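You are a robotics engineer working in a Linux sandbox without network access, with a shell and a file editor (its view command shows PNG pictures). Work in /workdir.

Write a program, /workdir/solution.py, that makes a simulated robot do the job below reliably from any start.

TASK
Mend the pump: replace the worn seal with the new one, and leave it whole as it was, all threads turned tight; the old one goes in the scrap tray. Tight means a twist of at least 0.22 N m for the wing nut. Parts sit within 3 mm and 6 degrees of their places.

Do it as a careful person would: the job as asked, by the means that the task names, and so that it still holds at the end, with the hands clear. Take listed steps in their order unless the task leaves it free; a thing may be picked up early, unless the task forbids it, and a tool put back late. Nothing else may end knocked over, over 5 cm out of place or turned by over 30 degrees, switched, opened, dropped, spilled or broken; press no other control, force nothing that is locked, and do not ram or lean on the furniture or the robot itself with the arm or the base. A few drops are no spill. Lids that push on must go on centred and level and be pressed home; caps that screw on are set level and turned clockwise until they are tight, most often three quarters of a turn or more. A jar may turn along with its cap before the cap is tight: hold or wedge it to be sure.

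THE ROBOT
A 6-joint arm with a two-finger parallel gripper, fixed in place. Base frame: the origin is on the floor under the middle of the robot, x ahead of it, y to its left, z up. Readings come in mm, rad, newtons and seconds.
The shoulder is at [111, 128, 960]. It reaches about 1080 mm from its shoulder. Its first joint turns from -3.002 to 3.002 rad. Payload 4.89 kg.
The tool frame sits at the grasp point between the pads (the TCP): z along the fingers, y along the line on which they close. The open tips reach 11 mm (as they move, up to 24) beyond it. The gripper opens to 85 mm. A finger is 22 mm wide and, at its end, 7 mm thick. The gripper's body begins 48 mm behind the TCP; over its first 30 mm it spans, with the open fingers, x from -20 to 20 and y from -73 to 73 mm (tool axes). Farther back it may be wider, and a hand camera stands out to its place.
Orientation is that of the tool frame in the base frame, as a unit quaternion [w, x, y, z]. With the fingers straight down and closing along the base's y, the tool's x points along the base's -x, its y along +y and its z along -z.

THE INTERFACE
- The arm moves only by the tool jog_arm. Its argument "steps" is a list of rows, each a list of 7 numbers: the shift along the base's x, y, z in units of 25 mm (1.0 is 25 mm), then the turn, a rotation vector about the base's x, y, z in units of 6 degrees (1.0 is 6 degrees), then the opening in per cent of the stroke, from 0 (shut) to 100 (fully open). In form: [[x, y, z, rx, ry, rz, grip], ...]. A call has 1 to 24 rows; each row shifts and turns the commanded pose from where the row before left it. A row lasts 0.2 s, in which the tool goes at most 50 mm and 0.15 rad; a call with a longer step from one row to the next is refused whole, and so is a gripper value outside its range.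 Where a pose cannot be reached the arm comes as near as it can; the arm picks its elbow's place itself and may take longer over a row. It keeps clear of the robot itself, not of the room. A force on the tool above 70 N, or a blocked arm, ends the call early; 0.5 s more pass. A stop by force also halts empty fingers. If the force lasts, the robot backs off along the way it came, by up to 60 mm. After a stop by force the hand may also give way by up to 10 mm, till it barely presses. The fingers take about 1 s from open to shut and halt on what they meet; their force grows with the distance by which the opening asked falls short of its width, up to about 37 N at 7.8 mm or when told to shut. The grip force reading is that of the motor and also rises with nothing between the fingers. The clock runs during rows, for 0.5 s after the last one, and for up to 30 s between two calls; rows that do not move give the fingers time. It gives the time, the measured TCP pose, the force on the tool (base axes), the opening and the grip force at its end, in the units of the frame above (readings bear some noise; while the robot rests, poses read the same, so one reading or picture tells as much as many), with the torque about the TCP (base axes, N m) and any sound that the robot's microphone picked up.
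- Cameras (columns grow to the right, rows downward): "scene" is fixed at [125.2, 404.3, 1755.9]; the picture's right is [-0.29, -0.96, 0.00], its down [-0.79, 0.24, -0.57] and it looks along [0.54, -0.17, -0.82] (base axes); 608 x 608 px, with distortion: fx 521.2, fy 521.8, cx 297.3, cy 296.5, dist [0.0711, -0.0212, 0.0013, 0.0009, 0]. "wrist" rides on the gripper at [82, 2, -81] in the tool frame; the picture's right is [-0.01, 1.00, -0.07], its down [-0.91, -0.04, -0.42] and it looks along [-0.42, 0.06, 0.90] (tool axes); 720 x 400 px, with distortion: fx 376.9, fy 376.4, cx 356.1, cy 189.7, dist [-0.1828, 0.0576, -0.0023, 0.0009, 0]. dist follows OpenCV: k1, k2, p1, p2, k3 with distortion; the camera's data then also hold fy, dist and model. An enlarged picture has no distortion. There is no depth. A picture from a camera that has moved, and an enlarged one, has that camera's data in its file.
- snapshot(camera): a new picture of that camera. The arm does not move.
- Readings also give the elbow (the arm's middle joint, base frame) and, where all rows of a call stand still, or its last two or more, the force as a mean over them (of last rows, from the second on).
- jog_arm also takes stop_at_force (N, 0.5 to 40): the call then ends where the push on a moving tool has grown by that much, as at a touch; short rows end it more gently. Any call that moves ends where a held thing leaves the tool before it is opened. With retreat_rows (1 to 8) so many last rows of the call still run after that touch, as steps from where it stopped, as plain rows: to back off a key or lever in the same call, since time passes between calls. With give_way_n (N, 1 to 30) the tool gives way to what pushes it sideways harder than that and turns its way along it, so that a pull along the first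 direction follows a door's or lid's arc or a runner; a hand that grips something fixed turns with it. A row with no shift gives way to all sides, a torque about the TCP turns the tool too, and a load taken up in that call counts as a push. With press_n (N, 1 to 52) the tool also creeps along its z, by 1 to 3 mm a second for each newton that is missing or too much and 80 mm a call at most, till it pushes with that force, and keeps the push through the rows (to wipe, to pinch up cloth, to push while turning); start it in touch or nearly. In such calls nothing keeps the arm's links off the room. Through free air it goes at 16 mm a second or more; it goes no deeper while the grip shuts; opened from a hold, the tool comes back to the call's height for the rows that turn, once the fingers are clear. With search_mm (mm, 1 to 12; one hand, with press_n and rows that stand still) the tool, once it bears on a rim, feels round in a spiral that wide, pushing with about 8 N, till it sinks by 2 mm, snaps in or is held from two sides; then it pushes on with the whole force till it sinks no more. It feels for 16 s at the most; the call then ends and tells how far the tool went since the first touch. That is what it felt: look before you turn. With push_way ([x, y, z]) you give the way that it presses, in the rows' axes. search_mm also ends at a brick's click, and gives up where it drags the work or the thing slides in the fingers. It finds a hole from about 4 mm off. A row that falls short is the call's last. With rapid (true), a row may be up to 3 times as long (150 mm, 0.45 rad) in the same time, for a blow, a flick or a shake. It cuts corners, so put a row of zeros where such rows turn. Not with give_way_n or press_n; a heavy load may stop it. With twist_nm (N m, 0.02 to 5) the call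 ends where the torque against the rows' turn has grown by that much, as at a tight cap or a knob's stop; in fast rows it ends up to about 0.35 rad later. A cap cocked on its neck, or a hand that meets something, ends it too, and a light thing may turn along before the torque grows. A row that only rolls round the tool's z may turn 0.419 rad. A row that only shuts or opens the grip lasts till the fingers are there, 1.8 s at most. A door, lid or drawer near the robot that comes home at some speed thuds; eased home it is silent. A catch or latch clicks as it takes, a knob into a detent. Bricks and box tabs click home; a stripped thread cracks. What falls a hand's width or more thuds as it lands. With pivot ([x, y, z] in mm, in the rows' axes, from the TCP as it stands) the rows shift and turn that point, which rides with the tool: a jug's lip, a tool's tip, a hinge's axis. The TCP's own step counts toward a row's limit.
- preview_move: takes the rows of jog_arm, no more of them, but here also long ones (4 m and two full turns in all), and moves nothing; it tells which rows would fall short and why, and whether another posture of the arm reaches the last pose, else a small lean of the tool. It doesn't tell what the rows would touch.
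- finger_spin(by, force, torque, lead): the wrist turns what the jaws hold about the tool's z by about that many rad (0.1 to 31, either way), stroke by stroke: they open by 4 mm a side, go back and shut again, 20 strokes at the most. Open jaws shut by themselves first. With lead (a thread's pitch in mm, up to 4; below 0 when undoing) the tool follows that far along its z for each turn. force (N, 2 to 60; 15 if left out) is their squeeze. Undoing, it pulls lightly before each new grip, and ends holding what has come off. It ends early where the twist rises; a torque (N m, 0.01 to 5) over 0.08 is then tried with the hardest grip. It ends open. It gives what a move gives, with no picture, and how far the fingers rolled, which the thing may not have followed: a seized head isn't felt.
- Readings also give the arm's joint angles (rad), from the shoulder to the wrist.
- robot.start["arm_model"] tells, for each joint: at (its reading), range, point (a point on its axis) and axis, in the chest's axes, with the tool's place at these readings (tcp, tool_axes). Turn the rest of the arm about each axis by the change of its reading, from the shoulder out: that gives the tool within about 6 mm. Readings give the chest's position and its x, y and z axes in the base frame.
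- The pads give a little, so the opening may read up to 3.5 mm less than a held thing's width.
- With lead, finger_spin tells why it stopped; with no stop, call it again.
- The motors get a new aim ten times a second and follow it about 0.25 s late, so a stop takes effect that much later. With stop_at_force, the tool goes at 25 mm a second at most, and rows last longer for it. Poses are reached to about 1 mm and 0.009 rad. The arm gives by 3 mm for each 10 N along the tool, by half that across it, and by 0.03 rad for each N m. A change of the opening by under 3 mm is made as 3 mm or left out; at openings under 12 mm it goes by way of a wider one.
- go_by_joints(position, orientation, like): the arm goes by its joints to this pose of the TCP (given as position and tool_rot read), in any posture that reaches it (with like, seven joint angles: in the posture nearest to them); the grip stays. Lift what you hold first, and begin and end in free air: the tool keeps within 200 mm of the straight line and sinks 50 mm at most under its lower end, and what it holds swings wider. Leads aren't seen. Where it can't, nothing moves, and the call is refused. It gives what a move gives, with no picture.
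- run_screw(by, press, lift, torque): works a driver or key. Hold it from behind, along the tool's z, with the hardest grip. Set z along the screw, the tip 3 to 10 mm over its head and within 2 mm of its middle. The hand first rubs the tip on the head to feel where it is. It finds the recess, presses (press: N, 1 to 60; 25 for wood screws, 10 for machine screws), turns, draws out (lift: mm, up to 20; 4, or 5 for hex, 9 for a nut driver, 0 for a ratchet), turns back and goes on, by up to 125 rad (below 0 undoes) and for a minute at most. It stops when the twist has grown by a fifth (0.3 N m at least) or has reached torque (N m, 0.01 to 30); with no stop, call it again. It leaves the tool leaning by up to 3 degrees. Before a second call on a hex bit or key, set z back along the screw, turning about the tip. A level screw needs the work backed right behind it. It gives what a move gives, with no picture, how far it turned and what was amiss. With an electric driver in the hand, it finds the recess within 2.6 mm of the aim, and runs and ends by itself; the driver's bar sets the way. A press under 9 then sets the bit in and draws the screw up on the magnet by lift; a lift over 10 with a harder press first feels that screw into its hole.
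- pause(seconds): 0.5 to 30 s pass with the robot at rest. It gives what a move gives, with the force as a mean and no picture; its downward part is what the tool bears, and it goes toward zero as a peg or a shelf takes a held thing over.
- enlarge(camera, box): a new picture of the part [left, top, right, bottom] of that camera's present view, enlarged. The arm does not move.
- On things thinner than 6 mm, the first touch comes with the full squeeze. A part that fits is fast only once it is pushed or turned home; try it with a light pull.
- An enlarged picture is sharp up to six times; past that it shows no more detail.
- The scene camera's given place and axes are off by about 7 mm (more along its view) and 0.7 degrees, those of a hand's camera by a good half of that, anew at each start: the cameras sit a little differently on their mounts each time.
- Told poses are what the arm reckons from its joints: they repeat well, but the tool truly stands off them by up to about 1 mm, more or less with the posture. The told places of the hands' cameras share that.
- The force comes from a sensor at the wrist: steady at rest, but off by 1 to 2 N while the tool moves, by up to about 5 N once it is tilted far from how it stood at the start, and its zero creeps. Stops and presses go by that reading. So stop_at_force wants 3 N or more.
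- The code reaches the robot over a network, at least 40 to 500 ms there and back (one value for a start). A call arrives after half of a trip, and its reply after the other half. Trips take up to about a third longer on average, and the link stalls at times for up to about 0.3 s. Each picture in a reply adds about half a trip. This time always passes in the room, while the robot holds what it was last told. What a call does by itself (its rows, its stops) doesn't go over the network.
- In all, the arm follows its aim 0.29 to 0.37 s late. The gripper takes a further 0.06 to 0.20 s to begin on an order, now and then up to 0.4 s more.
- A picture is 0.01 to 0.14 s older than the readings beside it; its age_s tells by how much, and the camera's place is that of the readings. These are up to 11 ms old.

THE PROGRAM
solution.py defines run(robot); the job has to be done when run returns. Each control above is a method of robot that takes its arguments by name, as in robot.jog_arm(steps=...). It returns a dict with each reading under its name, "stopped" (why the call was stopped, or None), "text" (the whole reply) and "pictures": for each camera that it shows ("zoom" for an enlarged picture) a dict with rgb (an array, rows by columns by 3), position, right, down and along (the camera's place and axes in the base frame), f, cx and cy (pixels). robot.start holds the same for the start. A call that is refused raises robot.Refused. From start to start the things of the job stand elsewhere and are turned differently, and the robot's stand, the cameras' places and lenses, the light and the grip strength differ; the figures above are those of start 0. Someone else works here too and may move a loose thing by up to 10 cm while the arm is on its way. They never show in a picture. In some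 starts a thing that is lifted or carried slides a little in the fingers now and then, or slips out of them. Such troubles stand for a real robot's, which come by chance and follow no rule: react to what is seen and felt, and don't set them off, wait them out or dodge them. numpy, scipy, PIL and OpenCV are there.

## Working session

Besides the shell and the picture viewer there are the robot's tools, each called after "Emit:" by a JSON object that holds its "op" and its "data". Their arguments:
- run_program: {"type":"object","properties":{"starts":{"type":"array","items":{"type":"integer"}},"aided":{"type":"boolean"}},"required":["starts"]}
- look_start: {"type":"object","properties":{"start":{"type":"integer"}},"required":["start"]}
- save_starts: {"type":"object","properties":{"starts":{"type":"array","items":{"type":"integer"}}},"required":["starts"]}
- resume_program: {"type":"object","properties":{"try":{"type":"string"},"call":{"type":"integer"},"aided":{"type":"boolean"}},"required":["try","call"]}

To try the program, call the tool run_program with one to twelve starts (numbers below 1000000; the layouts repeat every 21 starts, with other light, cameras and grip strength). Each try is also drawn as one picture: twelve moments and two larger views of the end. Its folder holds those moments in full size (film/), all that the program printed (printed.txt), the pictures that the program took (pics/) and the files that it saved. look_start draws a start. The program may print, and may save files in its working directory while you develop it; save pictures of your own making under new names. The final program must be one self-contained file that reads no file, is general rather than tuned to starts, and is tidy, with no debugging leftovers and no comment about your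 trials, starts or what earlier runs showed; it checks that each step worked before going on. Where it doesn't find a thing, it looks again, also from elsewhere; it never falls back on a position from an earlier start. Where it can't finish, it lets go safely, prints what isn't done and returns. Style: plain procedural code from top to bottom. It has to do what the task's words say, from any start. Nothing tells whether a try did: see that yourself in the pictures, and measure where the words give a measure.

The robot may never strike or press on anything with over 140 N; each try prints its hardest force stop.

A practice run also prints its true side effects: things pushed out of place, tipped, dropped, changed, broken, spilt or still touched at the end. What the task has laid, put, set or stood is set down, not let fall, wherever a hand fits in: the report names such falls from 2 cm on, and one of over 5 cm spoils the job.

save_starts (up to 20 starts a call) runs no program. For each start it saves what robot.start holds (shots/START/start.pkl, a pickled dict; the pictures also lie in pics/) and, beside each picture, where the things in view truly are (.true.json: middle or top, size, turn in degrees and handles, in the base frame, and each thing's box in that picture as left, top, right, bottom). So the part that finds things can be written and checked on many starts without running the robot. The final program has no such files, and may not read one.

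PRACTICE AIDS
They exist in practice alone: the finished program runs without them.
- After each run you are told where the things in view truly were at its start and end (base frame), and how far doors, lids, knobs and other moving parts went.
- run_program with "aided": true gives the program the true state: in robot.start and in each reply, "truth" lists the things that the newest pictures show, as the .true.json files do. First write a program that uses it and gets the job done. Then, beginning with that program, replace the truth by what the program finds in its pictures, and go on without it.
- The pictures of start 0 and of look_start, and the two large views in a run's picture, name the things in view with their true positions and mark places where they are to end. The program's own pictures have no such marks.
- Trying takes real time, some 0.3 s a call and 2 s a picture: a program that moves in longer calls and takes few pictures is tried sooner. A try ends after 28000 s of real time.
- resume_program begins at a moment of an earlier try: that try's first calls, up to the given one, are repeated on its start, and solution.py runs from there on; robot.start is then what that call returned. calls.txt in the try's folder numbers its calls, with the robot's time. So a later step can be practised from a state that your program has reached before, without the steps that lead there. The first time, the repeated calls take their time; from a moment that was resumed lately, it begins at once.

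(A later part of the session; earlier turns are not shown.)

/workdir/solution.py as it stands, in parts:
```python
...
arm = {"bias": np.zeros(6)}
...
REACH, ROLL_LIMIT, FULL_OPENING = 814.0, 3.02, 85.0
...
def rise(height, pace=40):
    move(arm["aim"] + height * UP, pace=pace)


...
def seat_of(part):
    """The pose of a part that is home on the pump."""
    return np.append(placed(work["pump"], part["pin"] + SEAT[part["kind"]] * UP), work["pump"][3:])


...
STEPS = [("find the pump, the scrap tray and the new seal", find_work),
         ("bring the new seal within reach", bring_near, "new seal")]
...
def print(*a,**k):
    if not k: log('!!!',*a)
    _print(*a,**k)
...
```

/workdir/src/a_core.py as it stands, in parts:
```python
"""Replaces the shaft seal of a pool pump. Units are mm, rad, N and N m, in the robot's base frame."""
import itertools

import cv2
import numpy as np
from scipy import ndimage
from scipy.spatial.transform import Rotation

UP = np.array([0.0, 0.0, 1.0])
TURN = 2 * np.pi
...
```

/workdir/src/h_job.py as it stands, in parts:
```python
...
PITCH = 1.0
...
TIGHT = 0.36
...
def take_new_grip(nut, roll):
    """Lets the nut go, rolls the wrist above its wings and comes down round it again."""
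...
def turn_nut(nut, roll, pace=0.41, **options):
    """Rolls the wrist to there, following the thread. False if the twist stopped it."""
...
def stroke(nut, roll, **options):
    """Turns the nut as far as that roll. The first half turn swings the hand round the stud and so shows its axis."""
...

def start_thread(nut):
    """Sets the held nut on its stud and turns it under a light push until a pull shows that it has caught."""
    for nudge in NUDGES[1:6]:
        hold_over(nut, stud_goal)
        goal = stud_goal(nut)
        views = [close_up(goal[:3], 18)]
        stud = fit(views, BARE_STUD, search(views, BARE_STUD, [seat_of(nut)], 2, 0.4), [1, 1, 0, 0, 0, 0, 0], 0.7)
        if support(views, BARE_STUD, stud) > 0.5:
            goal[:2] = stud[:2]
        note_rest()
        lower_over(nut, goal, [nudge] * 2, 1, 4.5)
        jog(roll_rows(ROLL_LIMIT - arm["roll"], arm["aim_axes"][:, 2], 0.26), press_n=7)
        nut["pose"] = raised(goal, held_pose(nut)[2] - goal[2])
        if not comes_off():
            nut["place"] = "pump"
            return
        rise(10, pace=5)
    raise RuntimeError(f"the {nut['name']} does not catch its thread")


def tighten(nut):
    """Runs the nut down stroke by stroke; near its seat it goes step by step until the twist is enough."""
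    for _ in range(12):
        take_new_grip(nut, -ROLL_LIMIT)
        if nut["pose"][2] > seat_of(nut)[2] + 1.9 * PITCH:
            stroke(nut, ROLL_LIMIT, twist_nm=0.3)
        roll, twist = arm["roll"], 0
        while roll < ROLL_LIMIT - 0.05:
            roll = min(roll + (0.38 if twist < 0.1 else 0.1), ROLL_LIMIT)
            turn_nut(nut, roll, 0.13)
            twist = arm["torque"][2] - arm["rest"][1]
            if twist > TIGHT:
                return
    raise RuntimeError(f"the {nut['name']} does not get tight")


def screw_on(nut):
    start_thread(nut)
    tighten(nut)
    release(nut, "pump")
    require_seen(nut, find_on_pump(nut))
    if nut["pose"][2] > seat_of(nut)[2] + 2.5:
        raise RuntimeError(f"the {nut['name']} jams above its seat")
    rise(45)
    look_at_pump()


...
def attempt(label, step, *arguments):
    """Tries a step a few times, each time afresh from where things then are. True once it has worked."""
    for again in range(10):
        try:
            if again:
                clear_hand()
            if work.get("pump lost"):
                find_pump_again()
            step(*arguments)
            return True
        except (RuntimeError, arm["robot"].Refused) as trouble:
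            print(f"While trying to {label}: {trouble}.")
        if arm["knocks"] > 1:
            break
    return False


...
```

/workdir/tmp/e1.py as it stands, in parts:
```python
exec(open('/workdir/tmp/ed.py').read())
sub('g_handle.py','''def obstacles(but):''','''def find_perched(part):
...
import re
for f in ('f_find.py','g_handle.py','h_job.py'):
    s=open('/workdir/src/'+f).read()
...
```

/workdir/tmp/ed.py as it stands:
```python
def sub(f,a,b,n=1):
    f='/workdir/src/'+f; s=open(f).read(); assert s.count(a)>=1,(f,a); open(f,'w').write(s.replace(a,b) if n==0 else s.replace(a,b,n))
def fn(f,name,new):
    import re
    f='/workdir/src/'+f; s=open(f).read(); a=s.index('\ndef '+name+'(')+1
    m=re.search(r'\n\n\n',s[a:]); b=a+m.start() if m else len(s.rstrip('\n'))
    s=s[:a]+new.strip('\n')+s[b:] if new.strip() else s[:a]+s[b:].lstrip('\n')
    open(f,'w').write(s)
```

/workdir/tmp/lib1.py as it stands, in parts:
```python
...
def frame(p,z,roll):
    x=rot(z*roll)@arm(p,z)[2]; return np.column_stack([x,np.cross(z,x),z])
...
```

View /workdir/tmp/m.png

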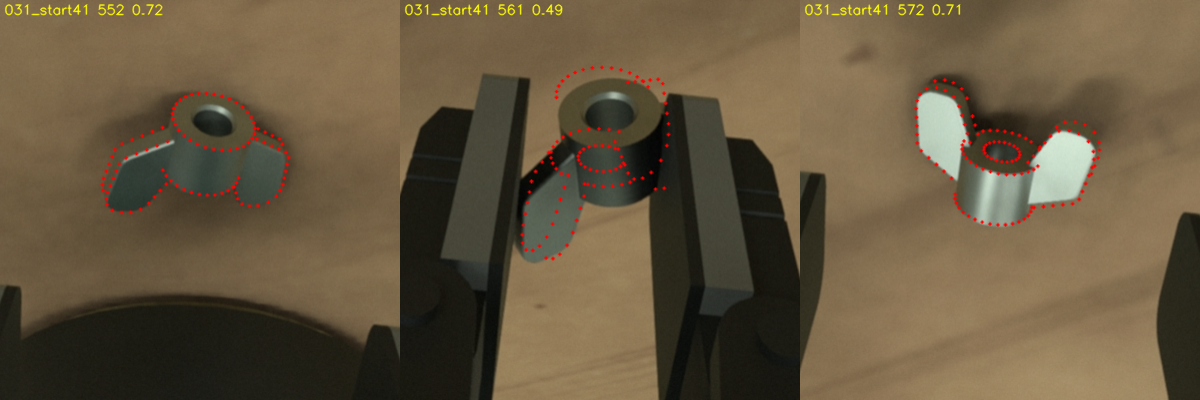

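```bash
cd /workdir && python3 - <<'E'
exec(open('/workdir/tmp/ed.py').read())
fn('h_job.py','tighten','''
def tighten(nut):
    """Runs the nut down stroke by stroke; near its seat it goes step by step until the twist is enough."""
    for _ in range(12):
        take_new_grip(nut, -ROLL_LIMIT)
        seated = False
        if nut["pose"][2] > seat_of(nut)[2] + 2.5 * PITCH:
            seated = not stroke(nut, ROLL_LIMIT, twist_nm=0.3)
        roll, twist = arm["roll"], 0
        while roll < ROLL_LIMIT - 0.05:
            roll = min(roll + (0.1 if seated or twist > 0.1 else 0.38), ROLL_LIMIT)
            turn_nut(nut, roll, 0.13)
            twist = arm["torque"][2] - arm["rest"][1]
            if twist > TIGHT:
                return twist
    raise RuntimeError(f"the {nut['name']} does not get tight")
''')
sub('h_job.py','''    start_thread(nut)
    tighten(nut)
''','''    start_thread(nut)
    twist = tighten(nut)
''')
sub('h_job.py','''jams above its seat")
    rise(45)''','''jams above its seat")
    print(f"The {nut['name']} is tight at {twist:.2f} N m.")
    rise(45)''')
sub('h_job.py','except (RuntimeError, arm["robot"].Refused) as trouble:','except (RuntimeError, ValueError, arm["robot"].Refused) as trouble:')
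E
cp -r src src_031; cat src/[a-y]_*.py > solution.py; python3 - <<'E'
import ast,re,builtins
s=open('/workdir/solution.py').read(); t=ast.parse(s)
top=[n.name for n in t.body if isinstance(n,ast.FunctionDef)]
consts=[x.id for n in t.body if isinstance(n,ast.Assign) for y in n.targets for x in ast.walk(y) if isinstance(x,ast.Name)]
print('unused',[n for n in top+consts if len(re.findall(r'\b'+n+r'\b',s))<2], 'dups',{n for n in top if top.count(n)>1})
known=set(top+consts+dir(builtins)+['itertools','cv2','np','ndimage','Rotation'])
for f in t.body:
    if isinstance(f,ast.FunctionDef):
        loc={x.id for x in ast.walk(f) if isinstance(x,ast.Name) and isinstance(x.ctx,ast.Store)}|{a.arg for a in ast.walk(f) if isinstance(a,ast.arg)}
        use={x.id for x in ast.walk(f) if isinstance(x,ast.Name) and isinstance(x.ctx,ast.Load)}
        if use-loc-known: print('undefined',f.name,use-loc-known)
        if loc-use-{'_'}: print('unused local',f.name,loc-use)
print(len(s.split('\n')),'lines'); print(re.findall(r'open\(|pickle|truth|class |import \w+',s))
E
grep -n '#' solution.py | grep -v -- '-----'
```

```text
unused ['wrap'] dups set()
unused local search {'score'}
undefined attempt {'trouble'}
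1608 lines
['import itertools', 'import cv2', 'import numpy', 'import ndimage', 'import Rotation']
12:# What is known of the arm (readings, commanded pose, camera error) and of the work.
83:# The parts at scale 1, each about its own foot. The pump's x points at the stud opposite the spout.
92:# A shape looks the same again after a turn by its "repeat"; rings have none.
93:# "sides" are the ways (tilt, height of the foot, rolls) in which it can lie when it has fallen over.
312:# The arm gives by this many mm for each newton along the tool.
314:# Balls (x, y, z, radius) round the hand and its camera, in the tool's axes.
400:        # The joints stick a little, so the next move makes up for only a part of a small error.
1008:        # The seal on the shaft looks somewhat like the spring.
1026:    # A hand that leans far across the forearm would meet it.
1265:        # From its side a part is tipped until it drops onto its foot; a nut on its wings first goes onto its side.
1366:# The nuts are turned to this twist, safely above the 0.22 N m asked.
```

```bash
cd /workdir && python3 - <<'E'
exec(open('/workdir/tmp/ed.py').read())
fn('a_core.py','wrap','')
sub('a_core.py','''"""Replaces the shaft seal of a pool pump. Units are mm, rad, N and N m, in the robot's base frame."""''',
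'''"""Replaces the shaft seal of a pool pump.

The hand camera finds the pump, the scrap tray and the new seal by matching their edges and colours. The wing nuts,
casing, impeller and spring are stood on the bare table, the worn seal goes in the tray, the new one is pressed home
and the pump is put together again. STEPS at the end lists this order. A step whose check fails raises RuntimeError
and is tried afresh from where things then are.

Units are mm, rad, N and N m, in the robot's base frame.
"""''')
E
cat src/[a-y]_*.py > solution.py; python3 -c "import solution; print(len(solution.STEPS))"; sed -n 1,50p solution.py; md5sum solution.py
```

```text
17
"""Replaces the shaft seal of a pool pump.

The hand camera finds the pump, the scrap tray and the new seal by matching their edges and colours. The wing nuts,
casing, impeller and spring are stood on the bare table, the worn seal goes in the tray, the new one is pressed home
and the pump is put together again. STEPS at the end lists this order. A step whose check fails raises RuntimeError
and is tried afresh from where things then are.

Units are mm, rad, N and N m, in the robot's base frame.
"""
import itertools

import cv2
import numpy as np
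from scipy import ndimage
from scipy.spatial.transform import Rotation

UP = np.array([0.0, 0.0, 1.0])
TURN = 2 * np.pi

# What is known of the arm (readings, commanded pose, camera error) and of the work.
arm = {"bias": np.zeros(6)}
work = {}


# ---------------------------------------------------------------- geometry

def unit(v):
    return np.asarray(v, float) / np.linalg.norm(v, axis=-1, keepdims=True)


def rot(vector):
    return Rotation.from_rotvec(vector).as_matrix()


def rotvec(matrix):
    return Rotation.from_matrix(matrix).as_rotvec()


def heading(angle):
    return np.stack([np.cos(angle), np.sin(angle), np.zeros_like(angle)], -1)


def apart(a, b):
    return np.hypot(a[..., 0] - b[..., 0], a[..., 1] - b[..., 1])


def axes_of(pose):
    """A part's pose is [x, y, z of its foot, tilt about x, tilt about y, yaw, scale]."""
    return rot([pose[3], pose[4], 0]) @ rot(UP * pose[5])

f428db1c219001a8a8827a1be9606fe0  solution.py
```

Emit:
{"op": "run_program", "data": {"starts": [53,54,55,56,57,58,59,60,61,62,63,64], "aided": false}}

```text
start 53: the program ran to its end; ended at 1151 s after 680 calls; force stops 0; side effects: none; picture: runs/032_start53/film.png
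truly, at the start (base frame, mm): pool pump motor middle [797.0, 347.0, 831.0], turned -75.0 degrees; new seal middle [855.0, 116.0, 751.0], turned 103.0 degrees; pump casing middle [788.0, 344.0, 898.0], turned -75.0 degrees; wing nut middle [849.0, 361.0, 921.0], turned -75.0 degrees; wing nut middle [753.0, 387.0, 921.0], turned -123.0 degrees; wing nut middle [778.0, 290.0, 921.0], turned -75.0 degrees; tray top [578.0, 557.0, 745.0], turned -38.0 degrees
truly, at the end (base frame, mm): pool pump motor middle [797.0, 347.0, 831.0], turned -75.0 degrees; pump casing middle [789.0, 345.0, 898.0], turned -75.0 degrees; wing nut middle [850.0, 361.0, 921.0], turned 43.0 degrees; wing nut middle [753.0, 387.0, 921.0], turned 14.0 degrees; wing nut middle [779.0, 290.0, 921.0], turned 17.0 degrees; worn seal middle [578.0, 556.0, 752.0], turned -60.0 degrees; tray top [578.0, 557.0, 745.0], turned -38.0 degrees; scrap tray middle [578.0, 557.0, 753.0], turned -38.0 degrees; carbon brush box middle [391.0, 774.0, 750.0], turned -45.0 degrees; bearing box middle [325.0, 747.0, 764.0], turned -45.0 degrees
truly, parts that move: white mailer right inner wall turns from 90 (shut) to 0 (open) degrees: 0 at the start, 0 to 0 on the way, 0 at the end; white mailer right wall top turns from 90 (shut) to 0 (open) degrees: 0 at the start, 0 to 0 on the way, 0 at the end; white mailer right outer wall turns from 90 (shut) to 0 (open) degrees: 0 at the start, 0 to 0 on the way, 0 at the end; white mailer right back ear turns from 90 (shut) to 0 (open) degrees: 0 at the start, 0 to 0 on the way, 0 at the end; white mailer right front ear turns from 90 (shut) to 0 (open) degrees: -0 at the start, -0 to -0 on the way, -0 at the end; white mailer right lid wing turns from 90 (shut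) to 0 (open) degrees: 0 at the start, 0 to 0 on the way, 0 at the end
The third wing nut is tight at 0.38 N m.
The second wing nut is tight at 0.37 N m.
The first wing nut is tight at 0.43 N m.
The pump is mended.

start 54: the program ran to its end; ended at 1269 s after 674 calls; force stops 0; side effects: none; picture: runs/032_start54/film.png
truly, at the start (base frame, mm): pool pump motor middle [713.0, 358.0, 818.0], turned -114.0 degrees; new seal middle [857.0, 248.0, 744.0], turned 156.0 degrees; pump casing middle [705.0, 361.0, 880.0], turned -114.0 degrees; wing nut middle [759.0, 338.0, 902.0], turned 22.0 degrees; wing nut middle [704.0, 412.0, 902.0], turned -84.0 degrees; wing nut middle [667.0, 327.0, 901.0], turned -114.0 degrees; tray top [500.0, 639.0, 739.0], turned -41.0 degrees
truly, at the end (base frame, mm): pool pump motor middle [713.0, 358.0, 818.0], turned -114.0 degrees; pump casing middle [706.0, 362.0, 880.0], turned -115.0 degrees; wing nut middle [759.0, 337.0, 901.0], turned 172.0 degrees; wing nut middle [705.0, 413.0, 901.0], turned 175.0 degrees; wing nut middle [667.0, 328.0, 901.0], turned -29.0 degrees; worn seal middle [501.0, 639.0, 746.0], turned -45.0 degrees; tray top [500.0, 639.0, 739.0], turned -41.0 degrees; scrap tray middle [500.0, 639.0, 748.0], turned -41.0 degrees; carbon brush box middle [260.0, 903.0, 744.0], turned 9.0 degrees
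While trying to fit the spring: the spring is not where it was.
The third wing nut is tight at 0.38 N m.
The second wing nut is tight at 0.46 N m.
The first wing nut is tight at 0.38 N m.
The pump is mended.

start 55: the program ran to its end; ended at 1310 s after 693 calls; force stops 0; side effects: none; picture: runs/032_start55/film.png
truly, at the start (base frame, mm): pool pump motor middle [763.0, 230.0, 833.0], turned -45.0 degrees; new seal middle [1097.0, 88.0, 758.0], turned 43.0 degrees; pump casing middle [757.0, 224.0, 897.0], turned -45.0 degrees; wing nut middle [799.0, 266.0, 918.0], turned -45.0 degrees; wing nut middle [708.0, 242.0, 918.0], turned -45.0 degrees; wing nut middle [774.0, 174.0, 918.0], turned -45.0 degrees; tray top [649.0, 499.0, 754.0], turned -30.0 degrees
truly, at the end (base frame, mm): pool pump motor middle [763.0, 230.0, 833.0], turned -45.0 degrees; pump casing middle [757.0, 224.0, 896.0], turned -45.0 degrees; wing nut middle [799.0, 266.0, 918.0], turned 74.0 degrees; wing nut middle [708.0, 241.0, 918.0], turned 55.0 degrees; wing nut middle [775.0, 175.0, 918.0], turned 24.0 degrees; worn seal middle [649.0, 499.0, 760.0], turned -60.0 degrees; tray top [649.0, 499.0, 754.0], turned -30.0 degrees; scrap tray middle [649.0, 499.0, 762.0], turned -30.0 degrees; bearing box middle [351.0, 609.0, 758.0], turned -31.0 degrees
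truly, parts that move: white mailer right inner wall turns from 90 (shut) to 0 (open) degrees: 0 at the start, 0 to 0 on the way, 0 at the end; white mailer right wall top turns from 90 (shut) to 0 (open) degrees: 0 at the start, 0 to 0 on the way, 0 at the end; white mailer right back ear turns from 90 (shut) to 0 (open) degrees: 0 at the start, 0 to 0 on the way, 0 at the end; white mailer right lid wing turns from 90 (shut) to 0 (open) degrees: 0 at the start, 0 to 0 on the way, 0 at the end; white mailer right outer wall turns from 90 (shut) to 0 (open) degrees: 0 at the start, 0 to 0 on the way, 0 at the end; white mailer right front ear turns from 90 (shut) to 0 (open) degrees: -0 at the start, -0 to -0 on the way, -0 at the end
The third wing nut is tight at 0.37 N m.
The second wing nut is tight at 0.40 N m.
The first wing nut is tight at 0.36 N m.
The pump is mended.

start 56: the program ran to its end; ended at 1146 s after 684 calls; force stops 0; side effects: none; picture: runs/032_start56/film.png
truly, at the start (base frame, mm): pool pump motor middle [767.0, 447.0, 823.0], turned -123.0 degrees; new seal middle [892.0, 237.0, 745.0], turned -47.0 degrees; brass impeller middle [764.0, 449.0, 889.0], turned -123.0 degrees; pump casing middle [760.0, 452.0, 888.0], turned -123.0 degrees; wing nut middle [811.0, 418.0, 912.0], turned 55.0 degrees; wing nut middle [767.0, 505.0, 910.0], turned -123.0 degrees; wing nut middle [713.0, 424.0, 910.0], turned -123.0 degrees; tray top [618.0, 591.0, 740.0], turned -55.0 degrees
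truly, at the end (base frame, mm): pool pump motor middle [767.0, 446.0, 823.0], turned -123.0 degrees; pump casing middle [761.0, 450.0, 888.0], turned -122.0 degrees; wing nut middle [812.0, 418.0, 910.0], turned -123.0 degrees; wing nut middle [767.0, 504.0, 910.0], turned 89.0 degrees; wing nut middle [714.0, 422.0, 910.0], turned 1.0 degrees; worn seal middle [618.0, 589.0, 747.0], turned -68.0 degrees; tray top [618.0, 591.0, 740.0], turned -55.0 degrees; scrap tray middle [618.0, 591.0, 748.0], turned -55.0 degrees; carbon brush box middle [422.0, 791.0, 745.0], turned -48.0 degrees
truly, parts that move: white mailer right inner wall turns from 90 (shut) to 0 (open) degrees: 0 at the start, 0 to 0 on the way, 0 at the end; white mailer right wall top turns from 90 (shut) to 0 (open) degrees: 0 at the start, 0 to 0 on the way, 0 at the end; white mailer right outer wall turns from 90 (shut) to 0 (open) degrees: 0 at the start, 0 to 0 on the way, 0 at the end; white mailer right front ear turns from 90 (shut) to 0 (open) degrees: -0 at the start, -0 to -0 on the way, -0 at the end; white mailer right back ear turns from 90 (shut) to 0 (open) degrees: 0 at the start, 0 to 0 on the way, 0 at the end
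The third wing nut is tight at 0.40 N m.
The second wing nut is tight at 0.37 N m.
The first wing nut is tight at 0.40 N m.
The pump is mended.

start 57: the program ran to its end; ended at 1411 s after 731 calls; force stops 0; side effects: none; picture: runs/032_start57/film.png
truly, at the start (base frame, mm): pool pump motor middle [791.0, -22.0, 831.0], turned 4.0 degrees; new seal middle [1009.0, -6.0, 746.0], turned -100.0 degrees; brass impeller middle [792.0, -26.0, 902.0], turned 4.0 degrees; pump casing middle [792.0, -31.0, 901.0], turned 4.0 degrees; wing nut middle [788.0, 35.0, 927.0], turned 33.0 degrees; wing nut middle [741.0, -60.0, 928.0], turned 19.0 degrees; wing nut middle [847.0, -53.0, 927.0], turned 147.0 degrees; tray top [721.0, 380.0, 741.0], turned -77.0 degrees
truly, at the end (base frame, mm): pool pump motor middle [791.0, -22.0, 831.0], turned 4.0 degrees; brass impeller middle [792.0, -26.0, 902.0], turned 4.0 degrees; pump casing middle [792.0, -32.0, 901.0], turned 4.0 degrees; wing nut middle [788.0, 35.0, 926.0], turned -126.0 degrees; wing nut middle [741.0, -60.0, 926.0], turned -122.0 degrees; wing nut middle [846.0, -53.0, 926.0], turned -155.0 degrees; worn seal middle [721.0, 380.0, 748.0], turned 105.0 degrees; tray top [721.0, 380.0, 741.0], turned -77.0 degrees; scrap tray middle [721.0, 380.0, 749.0], turned -77.0 degrees; bearing box middle [482.0, 582.0, 746.0], turned -113.0 degrees
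truly, parts that move: white mailer right inner wall turns from 90 (shut) to 0 (open) degrees: 0 at the start, 0 to 0 on the way, 0 at the end; white mailer right lid wing turns from 90 (shut) to 0 (open) degrees: 0 at the start, 0 to 0 on the way, 0 at the end; white mailer right wall top turns from 90 (shut) to 0 (open) degrees: 0 at the start, 0 to 0 on the way, 0 at the end; white mailer right back ear turns from 90 (shut) to 0 (open) degrees: 0 at the start, 0 to 0 on the way, 0 at the end; white mailer right outer wall turns from 90 (shut) to 0 (open) degrees: 0 at the start, 0 to 0 on the way, 0 at the end
While trying to fit the new seal: the new seal is not where it was.
While trying to fit the new seal: the new seal sits askew in the fingers.
The third wing nut is tight at 0.41 N m.
The second wing nut is tight at 0.41 N m.
The first wing nut is tight at 0.45 N m.
The pump is mended.

start 58: the program ran to its end; ended at 1340 s after 746 calls; force stops 0; side effects: none; picture: runs/032_start58/film.png
truly, at the start (base frame, mm): pool pump motor middle [812.0, -248.0, 832.0], turned -119.0 degrees; new seal middle [784.0, -598.0, 753.0], turned -74.0 degrees; pump casing middle [805.0, -244.0, 898.0], turned -119.0 degrees; wing nut middle [859.0, -274.0, 922.0], turned -18.0 degrees; wing nut middle [808.0, -189.0, 922.0], turned -46.0 degrees; wing nut middle [760.0, -276.0, 920.0], turned -119.0 degrees; tray top [918.0, -53.0, 748.0], turned -90.0 degrees
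truly, at the end (base frame, mm): pool pump motor middle [812.0, -248.0, 832.0], turned -120.0 degrees; pump casing middle [805.0, -243.0, 898.0], turned -120.0 degrees; wing nut middle [859.0, -274.0, 921.0], turned -149.0 degrees; wing nut middle [809.0, -189.0, 921.0], turned 15.0 degrees; wing nut middle [760.0, -275.0, 920.0], turned 173.0 degrees; worn seal middle [916.0, -53.0, 755.0], turned -104.0 degrees; tray top [918.0, -53.0, 748.0], turned -90.0 degrees; scrap tray middle [918.0, -53.0, 757.0], turned -90.0 degrees; bearing box middle [800.0, 246.0, 752.0], turned -73.0 degrees
truly, parts that move: white mailer right inner wall turns from 90 (shut) to 0 (open) degrees: 0 at the start, 0 to 0 on the way, 0 at the end; white mailer right wall top turns from 90 (shut) to 0 (open) degrees: 0 at the start, 0 to 0 on the way, 0 at the end; white mailer right outer wall turns from 90 (shut) to 0 (open) degrees: 0 at the start, 0 to 0 on the way, 0 at the end; white mailer right front ear turns from 90 (shut) to 0 (open) degrees: -0 at the start, -0 to -0 on the way, -0 at the end; white mailer right back ear turns from 90 (shut) to 0 (open) degrees: 0 at the start, 0 to 0 on the way, 0 at the end
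While trying to fit and tighten the third wing nut: the third wing nut slipped out of the fingers.
The third wing nut is tight at 0.48 N m.
The second wing nut is tight at 0.49 N m.
The first wing nut is tight at 0.38 N m.
The pump is mended.

start 59: the program ran to its end; ended at 1026 s after 622 calls; force stops 0; side effects: none; picture: runs/032_start59/film.png
truly, at the start (base frame, mm): pool pump motor middle [866.0, 198.0, 839.0], turned -5.0 degrees; new seal middle [1102.0, 175.0, 756.0], turned -172.0 degrees; pump casing middle [865.0, 189.0, 908.0], turned -5.0 degrees; wing nut middle [871.0, 254.0, 932.0], turned -5.0 degrees; wing nut middle [811.0, 169.0, 933.0], turned 79.0 degrees; wing nut middle [915.0, 160.0, 933.0], turned -79.0 degrees; tray top [784.0, 354.0, 751.0], turned 77.0 degrees
truly, at the end (base frame, mm): pool pump motor middle [866.0, 198.0, 839.0], turned -5.0 degrees; pump casing middle [866.0, 190.0, 908.0], turned -5.0 degrees; wing nut middle [871.0, 254.0, 932.0], turned 56.0 degrees; wing nut middle [811.0, 169.0, 932.0], turned -126.0 degrees; wing nut middle [915.0, 160.0, 932.0], turned 17.0 degrees; worn seal middle [785.0, 353.0, 758.0], turned -75.0 degrees; tray top [784.0, 354.0, 751.0], turned 77.0 degrees; scrap tray middle [784.0, 354.0, 759.0], turned 77.0 degrees; pump leaflet middle [1120.0, 427.0, 875.0], turned -48.0 degrees
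truly, parts that move: white mailer right inner wall turns from 90 (shut) to 0 (open) degrees: 0 at the start, 0 to 0 on the way, 0 at the end; white mailer right wall top turns from 90 (shut) to 0 (open) degrees: 0 at the start, 0 to 0 on the way, 0 at the end
The third wing nut is tight at 0.42 N m.
The second wing nut is tight at 0.47 N m.
The first wing nut is tight at 0.37 N m.
The pump is mended.

start 60: the program ran to its end; ended at 1256 s after 683 calls; force stops 0; side effects: none; picture: runs/032_start60/film.png
truly, at the start (base frame, mm): pool pump motor middle [826.0, -194.0, 822.0], turned -86.0 degrees; new seal middle [871.0, -408.0, 746.0], turned -63.0 degrees; brass impeller middle [822.0, -195.0, 887.0], turned -86.0 degrees; pump casing middle [817.0, -195.0, 886.0], turned -86.0 degrees; wing nut middle [878.0, -191.0, 909.0], turned 137.0 degrees; wing nut middle [792.0, -148.0, 908.0], turned 2.0 degrees; wing nut middle [798.0, -244.0, 908.0], turned -86.0 degrees; tray top [905.0, 142.0, 741.0], turned -99.0 degrees
truly, at the end (base frame, mm): pool pump motor middle [825.0, -194.0, 822.0], turned -86.0 degrees; brass impeller middle [822.0, -194.0, 887.0], turned -86.0 degrees; pump casing middle [818.0, -195.0, 886.0], turned -86.0 degrees; wing nut middle [877.0, -191.0, 908.0], turned -111.0 degrees; wing nut middle [791.0, -148.0, 908.0], turned -114.0 degrees; wing nut middle [797.0, -244.0, 908.0], turned -24.0 degrees; worn seal middle [905.0, 142.0, 748.0], turned -90.0 degrees; tray top [905.0, 142.0, 741.0], turned -99.0 degrees; scrap tray middle [905.0, 142.0, 749.0], turned -99.0 degrees; carbon brush box middle [792.0, 456.0, 746.0], turned -102.0 degrees
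While trying to put the worn seal in the scrap tray: the worn seal slipped out of the fingers.
The third wing nut is tight at 0.38 N m.
The second wing nut is tight at 0.37 N m.
The first wing nut is tight at 0.40 N m.
The pump is mended.

start 61: the program ran to its end; ended at 1263 s after 827 calls; force stops 0; side effects: none; picture: runs/032_start61/film.png
truly, at the start (base frame, mm): pool pump motor middle [696.0, 403.0, 824.0], turned -11.0 degrees; new seal middle [867.0, 238.0, 748.0], turned -123.0 degrees; pump casing middle [694.0, 395.0, 888.0], turned -11.0 degrees; wing nut middle [705.0, 454.0, 911.0], turned 17.0 degrees; wing nut middle [643.0, 381.0, 911.0], turned -124.0 degrees; wing nut middle [737.0, 364.0, 910.0], turned -11.0 degrees; tray top [504.0, 646.0, 743.0], turned -33.0 degrees
truly, at the end (base frame, mm): pool pump motor middle [696.0, 403.0, 824.0], turned -11.0 degrees; new seal middle [867.0, 238.0, 748.0], turned -123.0 degrees; brass impeller middle [695.0, 400.0, 889.0], turned -11.0 degrees; pump casing middle [501.0, 840.0, 778.0], turned -155.0 degrees; wing nut middle [576.0, 476.0, 749.0], turned -15.0 degrees; wing nut middle [602.0, 549.0, 749.0], turned 15.0 degrees; wing nut middle [661.0, 600.0, 749.0], turned 14.0 degrees; worn seal middle [695.0, 400.0, 859.0], turned -11.0 degrees; tray top [504.0, 646.0, 743.0], turned -33.0 degrees
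truly, parts that move: white mailer right lid wing turns from 90 (shut) to 0 (open) degrees: 0 at the start, 0 to 0 on the way, 0 at the end; white mailer right inner wall turns from 90 (shut) to 0 (open) degrees: 0 at the start, 0 to 0 on the way, 0 at the end; white mailer right wall top turns from 90 (shut) to 0 (open) degrees: 0 at the start, 0 to 0 on the way, 0 at the end; white mailer right back ear turns from 90 (shut) to 0 (open) degrees: 0 at the start, 0 to 0 on the way, 0 at the end; white mailer right outer wall turns from 90 (shut) to 0 (open) degrees: 0 at the start, 0 to 0 on the way, 0 at the end
While trying to take off the casing: the casing slipped out of the fingers.
While trying to take off the casing: the casing was not found.
While trying to take off the casing: the casing was not found.
While trying to take off the casing: the casing was not found.
While trying to take off the casing: the casing was not found.
While trying to take off the casing: the casing was not found.
While trying to take off the casing: the casing was not found.
While trying to take off the casing: the casing was not found.
While trying to take off the casing: the casing was not found.
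While trying to take off the casing: the casing was not found.
Not done: take off the casing; take off the impeller; take off the spring; put the worn seal in the scrap tray; fit the new seal; fit the spring; fit the impeller; fit the casing; fit and tighten the third wing nut; fit and tighten the second wing nut; fit and tighten the first wing nut; make sure that the worn seal is still in the scrap tray.

start 62: the program ran to its end; ended at 1265 s after 641 calls; force stops 0; side effects: none; picture: runs/032_start62/film.png
truly, at the start (base frame, mm): pool pump motor middle [731.0, 471.0, 831.0], turned -101.0 degrees; new seal middle [918.0, 149.0, 749.0], turned -49.0 degrees; pump casing middle [723.0, 473.0, 899.0], turned -101.0 degrees; wing nut middle [785.0, 460.0, 922.0], turned -101.0 degrees; wing nut middle [709.0, 527.0, 922.0], turned -101.0 degrees; wing nut middle [689.0, 427.0, 922.0], turned -101.0 degrees; tray top [545.0, 613.0, 744.0], turned -40.0 degrees
truly, at the end (base frame, mm): pool pump motor middle [731.0, 471.0, 831.0], turned -101.0 degrees; pump casing middle [723.0, 474.0, 899.0], turned -102.0 degrees; wing nut middle [785.0, 460.0, 922.0], turned 176.0 degrees; wing nut middle [709.0, 528.0, 922.0], turned -172.0 degrees; wing nut middle [689.0, 428.0, 922.0], turned 127.0 degrees; worn seal middle [545.0, 613.0, 751.0], turned -45.0 degrees; tray top [545.0, 613.0, 744.0], turned -40.0 degrees; scrap tray middle [545.0, 613.0, 752.0], turned -40.0 degrees; carbon brush box middle [325.0, 780.0, 749.0], turned -6.0 degrees
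The third wing nut is tight at 0.39 N m.
The second wing nut is tight at 0.45 N m.
The first wing nut is tight at 0.40 N m.
The pump is mended.

start 63: the program ran to its end; ended at 1029 s after 653 calls; force stops 0; side effects: none; picture: runs/032_start63/film.png
truly, at the start (base frame, mm): pool pump motor middle [609.0, 415.0, 838.0], turned -69.0 degrees; new seal middle [873.0, 371.0, 752.0], turned 120.0 degrees; pump casing middle [600.0, 412.0, 910.0], turned -69.0 degrees; wing nut middle [664.0, 436.0, 935.0], turned -69.0 degrees; wing nut middle [557.0, 454.0, 936.0], turned 61.0 degrees; wing nut middle [595.0, 352.0, 935.0], turned -69.0 degrees; tray top [722.0, 578.0, 746.0], turned -50.0 degrees
truly, at the end (base frame, mm): pool pump motor middle [608.0, 415.0, 838.0], turned -70.0 degrees; pump casing middle [600.0, 413.0, 910.0], turned -70.0 degrees; wing nut middle [664.0, 436.0, 935.0], turned 43.0 degrees; wing nut middle [557.0, 454.0, 935.0], turned -122.0 degrees; wing nut middle [595.0, 352.0, 935.0], turned 33.0 degrees; worn seal middle [722.0, 578.0, 753.0], turned -60.0 degrees; tray top [722.0, 579.0, 746.0], turned -50.0 degrees; scrap tray middle [722.0, 579.0, 754.0], turned -50.0 degrees; pump leaflet middle [968.0, 676.0, 875.0], turned -29.0 degrees; seal card middle [863.0, 353.0, 743.0], turned -6.0 degrees
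truly, parts that move: white mailer right inner wall turns from 90 (shut) to 0 (open) degrees: 0 at the start, 0 to 0 on the way, 0 at the end; white mailer right wall top turns from 90 (shut) to 0 (open) degrees: 0 at the start, 0 to 0 on the way, 0 at the end; white mailer right outer wall turns from 90 (shut) to 0 (open) degrees: 0 at the start, 0 to 0 on the way, 0 at the end; white mailer right back ear turns from 90 (shut) to 0 (open) degrees: 0 at the start, 0 to 0 on the way, 0 at the end; white mailer right front ear turns from 90 (shut) to 0 (open) degrees: -0 at the start, -0 to -0 on the way, -0 at the end
While trying to fit the casing: the casing slipped out of the fingers.
The third wing nut is tight at 0.41 N m.
The second wing nut is tight at 0.40 N m.
The first wing nut is tight at 0.38 N m.
The pump is mended.

start 64: the program ran to its end; ended at 1149 s after 635 calls; force stops 0; side effects: none; picture: runs/032_start64/film.png
truly, at the start (base frame, mm): pool pump motor middle [805.0, 371.0, 835.0], turned -69.0 degrees; new seal middle [889.0, 147.0, 755.0], turned -42.0 degrees; pump casing middle [796.0, 368.0, 903.0], turned -69.0 degrees; wing nut middle [856.0, 391.0, 928.0], turned 122.0 degrees; wing nut middle [756.0, 407.0, 926.0], turned -69.0 degrees; wing nut middle [792.0, 312.0, 928.0], turned 73.0 degrees; tray top [621.0, 509.0, 749.0], turned -52.0 degrees
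truly, at the end (base frame, mm): pool pump motor middle [805.0, 371.0, 835.0], turned -69.0 degrees; pump casing middle [797.0, 368.0, 903.0], turned -69.0 degrees; wing nut middle [856.0, 391.0, 926.0], turned -28.0 degrees; wing nut middle [756.0, 407.0, 926.0], turned 155.0 degrees; worn seal middle [621.0, 509.0, 756.0], turned -60.0 degrees; tray top [621.0, 509.0, 749.0], turned -52.0 degrees; scrap tray middle [621.0, 509.0, 757.0], turned -52.0 degrees; carbon brush box middle [396.0, 758.0, 774.0], turned 65.0 degrees
truly, parts that move: white mailer right inner wall turns from 90 (shut) to 0 (open) degrees: 0 at the start, 0 to 0 on the way, 0 at the end; white mailer right lid wing turns from 90 (shut) to 0 (open) degrees: 0 at the start, 0 to 0 on the way, 0 at the end; white mailer right back ear turns from 90 (shut) to 0 (open) degrees: 0 at the start, 0 to 0 on the way, 0 at the end; white mailer right wall top turns from 90 (shut) to 0 (open) degrees: 0 at the start, 0 to 0 on the way, 0 at the end; white mailer right outer wall turns from 90 (shut) to 0 (open) degrees: 0 at the start, 0 to 0 on the way, 0 at the end
The third wing nut is tight at 0.38 N m.
The second wing nut is tight at 0.39 N m.
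The first wing nut is tight at 0.37 N m.
The pump is mended.
```

View /workdir/runs/032_start61/film.png

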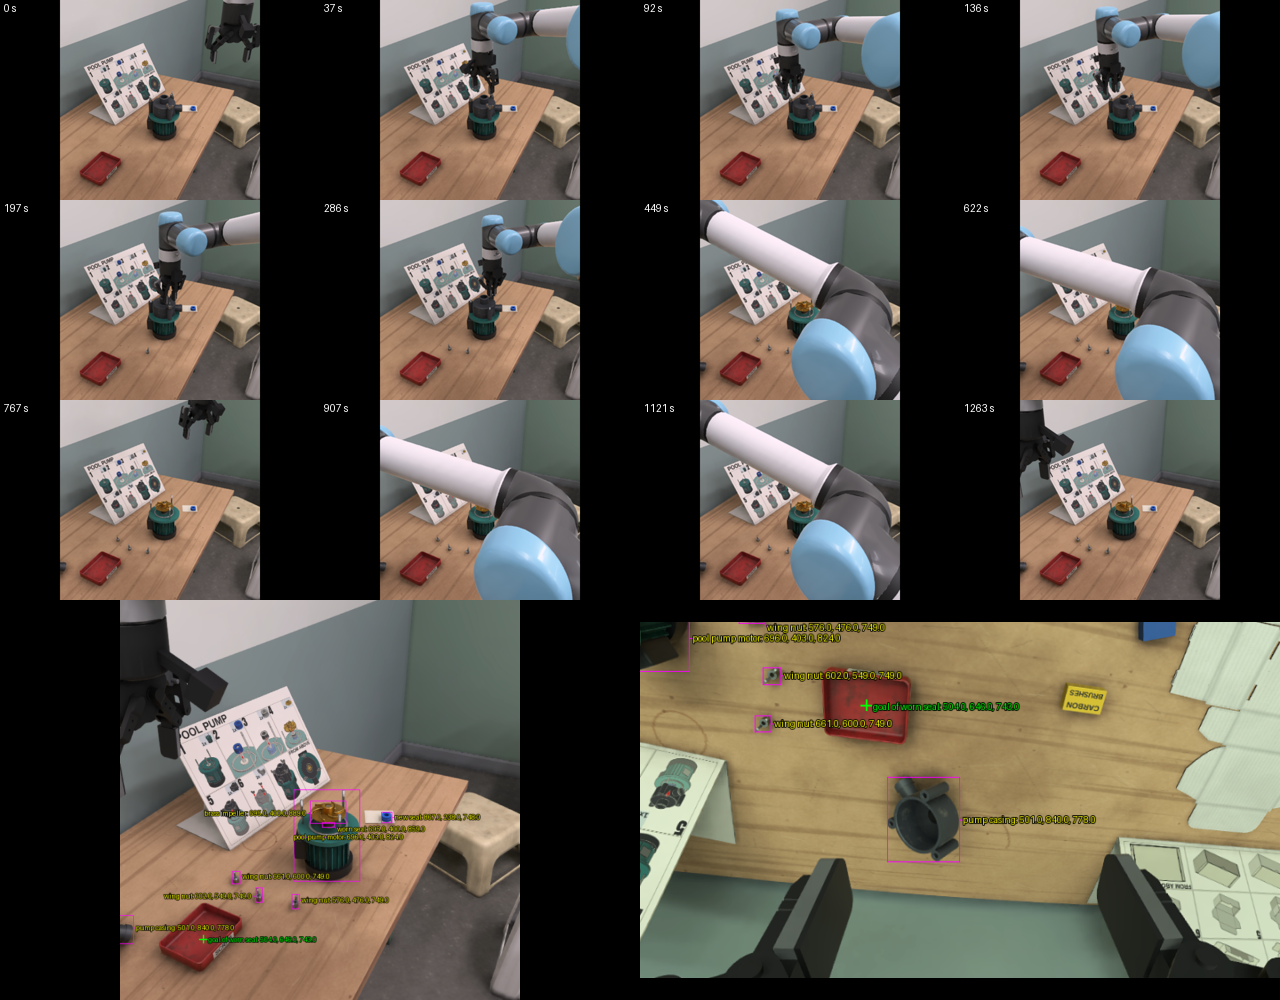

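View /workdir/runs/032_start64/film.png

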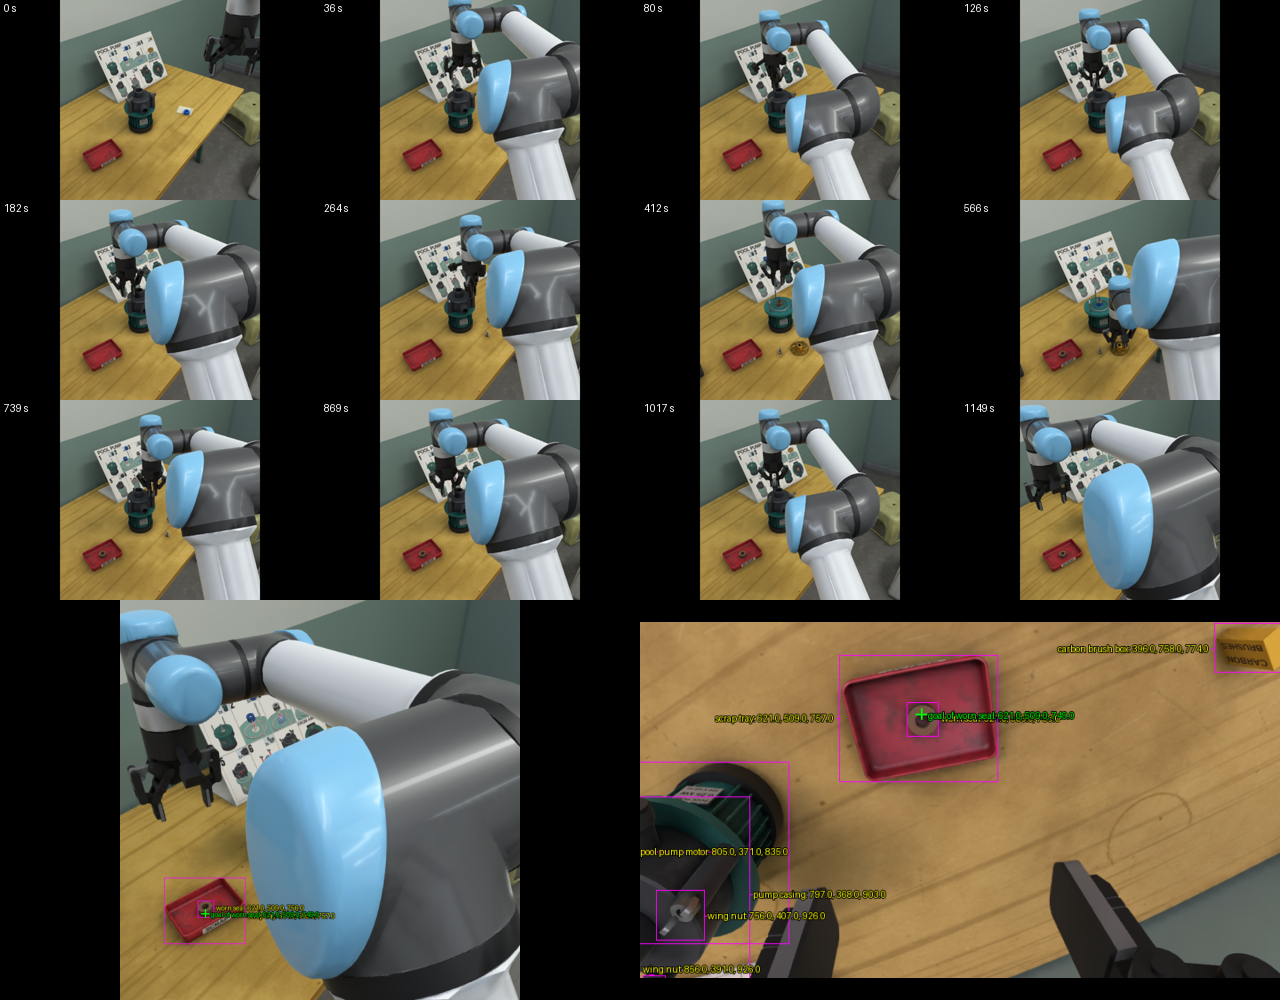

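```bash
cd /workdir; md5sum solution.py; ls runs/032_start61 runs/032_start61/film; ls runs/032_start61/pics | grep png | sed -n 30,110p | tr '\n' ' '; sed -n 170,215p runs/032_start61/calls.txt | cut -c1-110; cat tmp/dv.py
```

```text
f428db1c219001a8a8827a1be9606fe0  solution.py
runs/032_start61:
calls.txt
film
film.png
pics
printed.txt
solution.py

runs/032_start61/film:
00_0s.png
01_37s.png
02_92s.png
03_136s.png
04_197s.png
05_286s.png
06_449s.png
07_622s.png
08_767s.png
09_907s.png
10_1121s.png
11_1263s.png
235_zoom.png 243_wrist.png 244_zoom.png 245_zoom.png 246_zoom.png 247_zoom.png 249_wrist.png 250_zoom.png 251_zoom.png 252_zoom.png 253_zoom.png 255_wrist.png 257_zoom.png 258_zoom.png 259_zoom.png 260_zoom.png 262_wrist.png 263_zoom.png 264_zoom.png 265_zoom.png 266_zoom.png 268_wrist.png 269_zoom.png 270_zoom.png 271_zoom.png 272_zoom.png 277_wrist.png 279_wrist.png 280_zoom.png 281_zoom.png 282_zoom.png 283_zoom.png 285_wrist.png 286_zoom.png 287_zoom.png 288_zoom.png 289_zoom.png 292_wrist.png 293_zoom.png 294_zoom.png 295_zoom.png 296_zoom.png 298_wrist.png 299_zoom.png 300_zoom.png 301_zoom.png 302_zoom.png 304_wrist.png 305_zoom.png 306_zoom.png 307_zoom.png 308_zoom.png 310_wrist.png 311_zoom.png 315_zoom.png 317_wrist.png 318_zoom.png 319_zoom.png 320_zoom.png 321_zoom.png 323_wrist.png 324_zoom.png 325_zoom.png 326_zoom.png 327_zoom.png 329_wrist.png 330_zoom.png 331_zoom.png 332_zoom.png 333_zoom.png 336_wrist.png 337_zoom.png 338_zoom.png 339_zoom.png 340_zoom.png 342_wrist.png 343_zoom.png 344_zoom.png 345_zoom.png 346_zoom.png 350_wrist.png 170 353.5 s jog_arm
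171 355.8 s jog_arm
172 357.0 s jog_arm
173 362.4 s jog_arm
174 363.6 s jog_arm
175 365.1 s jog_arm
176 367.4 s jog_arm
177 369.7 s jog_arm
178 371.0 s jog_arm
179 372.2 s jog_arm
180 372.3 s enlarge
181 373.6 s jog_arm
182 378.1 s jog_arm
183 379.7 s jog_arm
184 379.8 s enlarge
185 382.0 s jog_arm
186 384.0 s jog_arm
187 385.3 s jog_arm
188 386.4 s jog_arm
189 388.0 s jog_arm
190 389.9 s jog_arm
191 390.0 s enlarge
192 390.7 s enlarge
193 392.2 s jog_arm
194 394.1 s jog_arm
195 394.2 s enlarge
196 395.2 s jog_arm
197 396.7 s jog_arm
198 396.7 s enlarge
199 400.6 s jog_arm
200 401.5 s jog_arm
201 405.1 s jog_arm
202 405.9 s jog_arm
203 407.2 s jog_arm
204 408.7 s jog_arm
205 408.8 s snapshot
206 409.3 s enlarge
207 410.4 s enlarge
208 411.4 s enlarge
209 412.6 s enlarge
210 416.4 s jog_arm
211 416.5 s snapshot
212 417.1 s enlarge
213 418.3 s enlarge
214 419.5 s enlarge
215 420.6 s enlarge
import pickle, json, glob, os, sys, time
for _f in sorted(glob.glob('/workdir/src/[a-y]_*.py')): exec(compile(open(_f).read(),_f,'exec'))
np.set_printoptions(precision=2,suppress=True,linewidth=200)
def quat(q): return Rotation.from_quat([q[1],q[2],q[3],q[0]]).as_matrix()
def V(r,p): return make_view(p,np.array(r['position']),quat(r['tool_rot']),r['width'])
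def load(s): return pickle.load(open(sorted(glob.glob(f'/workdir/runs/*_start{s}/data.pkl'))[0],'rb'))
def true_pump(tr):
    mo=[t for t in tr if 'motor' in t['name']][0]; k=mo['size'][2]/185; y=np.radians(mo['yaw']+90)
    c=np.array(mo['centre'])-3.6*k*heading(y)
    n=[t['centre'] for t in tr if t['name']=='wing nut']
    if len(n)==3 and np.hypot(*(np.mean(n,0)-c)[:2])<2: c=(c+3*np.mean(n,0))/4
    return np.array([c[0],c[1],mo['foot_top_z'][0],0,0,y,k])
def draw(view,shape,pose,im=None,z=2,col=(0,0,255)):
    if im is None: im=cv2.resize(view['rgb'][...,::-1],None,fx=z,fy=z,interpolation=cv2.INTER_CUBIC).copy()
    e=visible_edges(view,shape,pose)
    for u in project(view,placed(pose,e[:,:3])): cv2.circle(im,tuple(int(x) for x in np.round(((u+0.5)*z-0.5)*8)),9,col,-1,cv2.LINE_AA,3)
    return im
def crop(view,im,X,h,z=2,size=None):
    u=(project(view,np.array(X))+0.5)*z; h=int(h*pixels_per_mm(view,X)*z)
    c=cv2.getRectSubPix(im,(2*h,2*h),(float(u[0]),float(u[1])))
    return cv2.resize(c,(size,size),interpolation=cv2.INTER_AREA if size<2*h else cv2.INTER_CUBIC) if size else c
def mont(ims,cols,out='/workdir/tmp/m.png'):
    h=max(i.shape[0] for i in ims); w=max(i.shape[1] for i in ims); M=np.zeros((-(-len(ims)//cols)*h,cols*w,3),np.uint8)
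    for k,i in enumerate(ims): M[k//cols*h:k//cols*h+i.shape[0],k%cols*w:k%cols*w+i.shape[1]]=i
    cv2.imwrite(out,M)
def fileview(path):
    j=json.load(open(path[:-4]+'.json')); j['rgb']=cv2.imread(path)[...,::-1].copy(); return j
def devcal(s):
    D=load(s); vs=[V(*x) for x in D['cal']]; t=true_pump(D['start']['truth']); arm['bias']=np.zeros(6); sh=WHOLE_PUMP
    A=[];b=[]
    for v in vs:
        q=search([v],sh,[t],12,1); X=placed(q,[0,0,200]); d=unit(X-v['eye']); M=np.eye(3)-np.outer(d,d)
        A.append(np.hstack([M,-M@v['axes'].T])); b.append(M@(X-placed(t,[0,0,200])))
    x=np.linalg.lstsq(np.vstack(A+[np.diag([.01,.01,.02,.2,.2,.2])]),np.concatenate(b+[np.zeros(6)]),rcond=None)[0]
    p=t.copy(); p[:3]+=x[:3]; arm['bias'][:3]=x[3:]
    p=fit(vs,sh,p,[1,1,3,0,0,0,0.01],2,[1,1,1,.001,.001,.001])
    p=fit(vs,sh,p,[5,5,5,0,0,0,0.05],0.8,[4,4,4,.008,.008,.008])
    dz=t[2]+150*t[6]-p[2]-150*p[6]; p[2]+=dz; arm['bias'][:3]+=vs[0]['axes']@(-dz*vs[0]['hand'][1][:,2])
    p=fit(vs,sh,p,[5,5,0,0,0,0,0],0.8,[4,4,4,.008,.008,.008])
    return p,vs
def runview(run,n):
    d=glob.glob(f'/workdir/runs/{run}')[0]
    pic,P,R,w,b,tr=pickle.load(open(f'{d}/v/{n:03d}.pkl','rb')); L=sorted(int(f[:-4]) for f in os.listdir(f'{d}/v')); pic['rgb']=cv2.imread(sorted(glob.glob(f'{d}/pics/*.png'),key=lambda f:(int(os.path.basename(f).split('_')[0]),f))[L.index(n)-len(L)])[...,::-1].copy()
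    arm['bias']=b; v=make_view(pic,P,R,w); v['truth']=tr; v['n']=n; return v
def sees(run):
    out=[]; f=open(glob.glob(f'/workdir/runs/{run}')[0]+'/sees.pkl','rb')
    while True:
        try: out.append(pickle.load(f))
        except EOFError: return out
def label(im,t): cv2.putText(im,t,(4,14),0,0.45,(0,255,255),1,cv2.LINE_AA); return im
```

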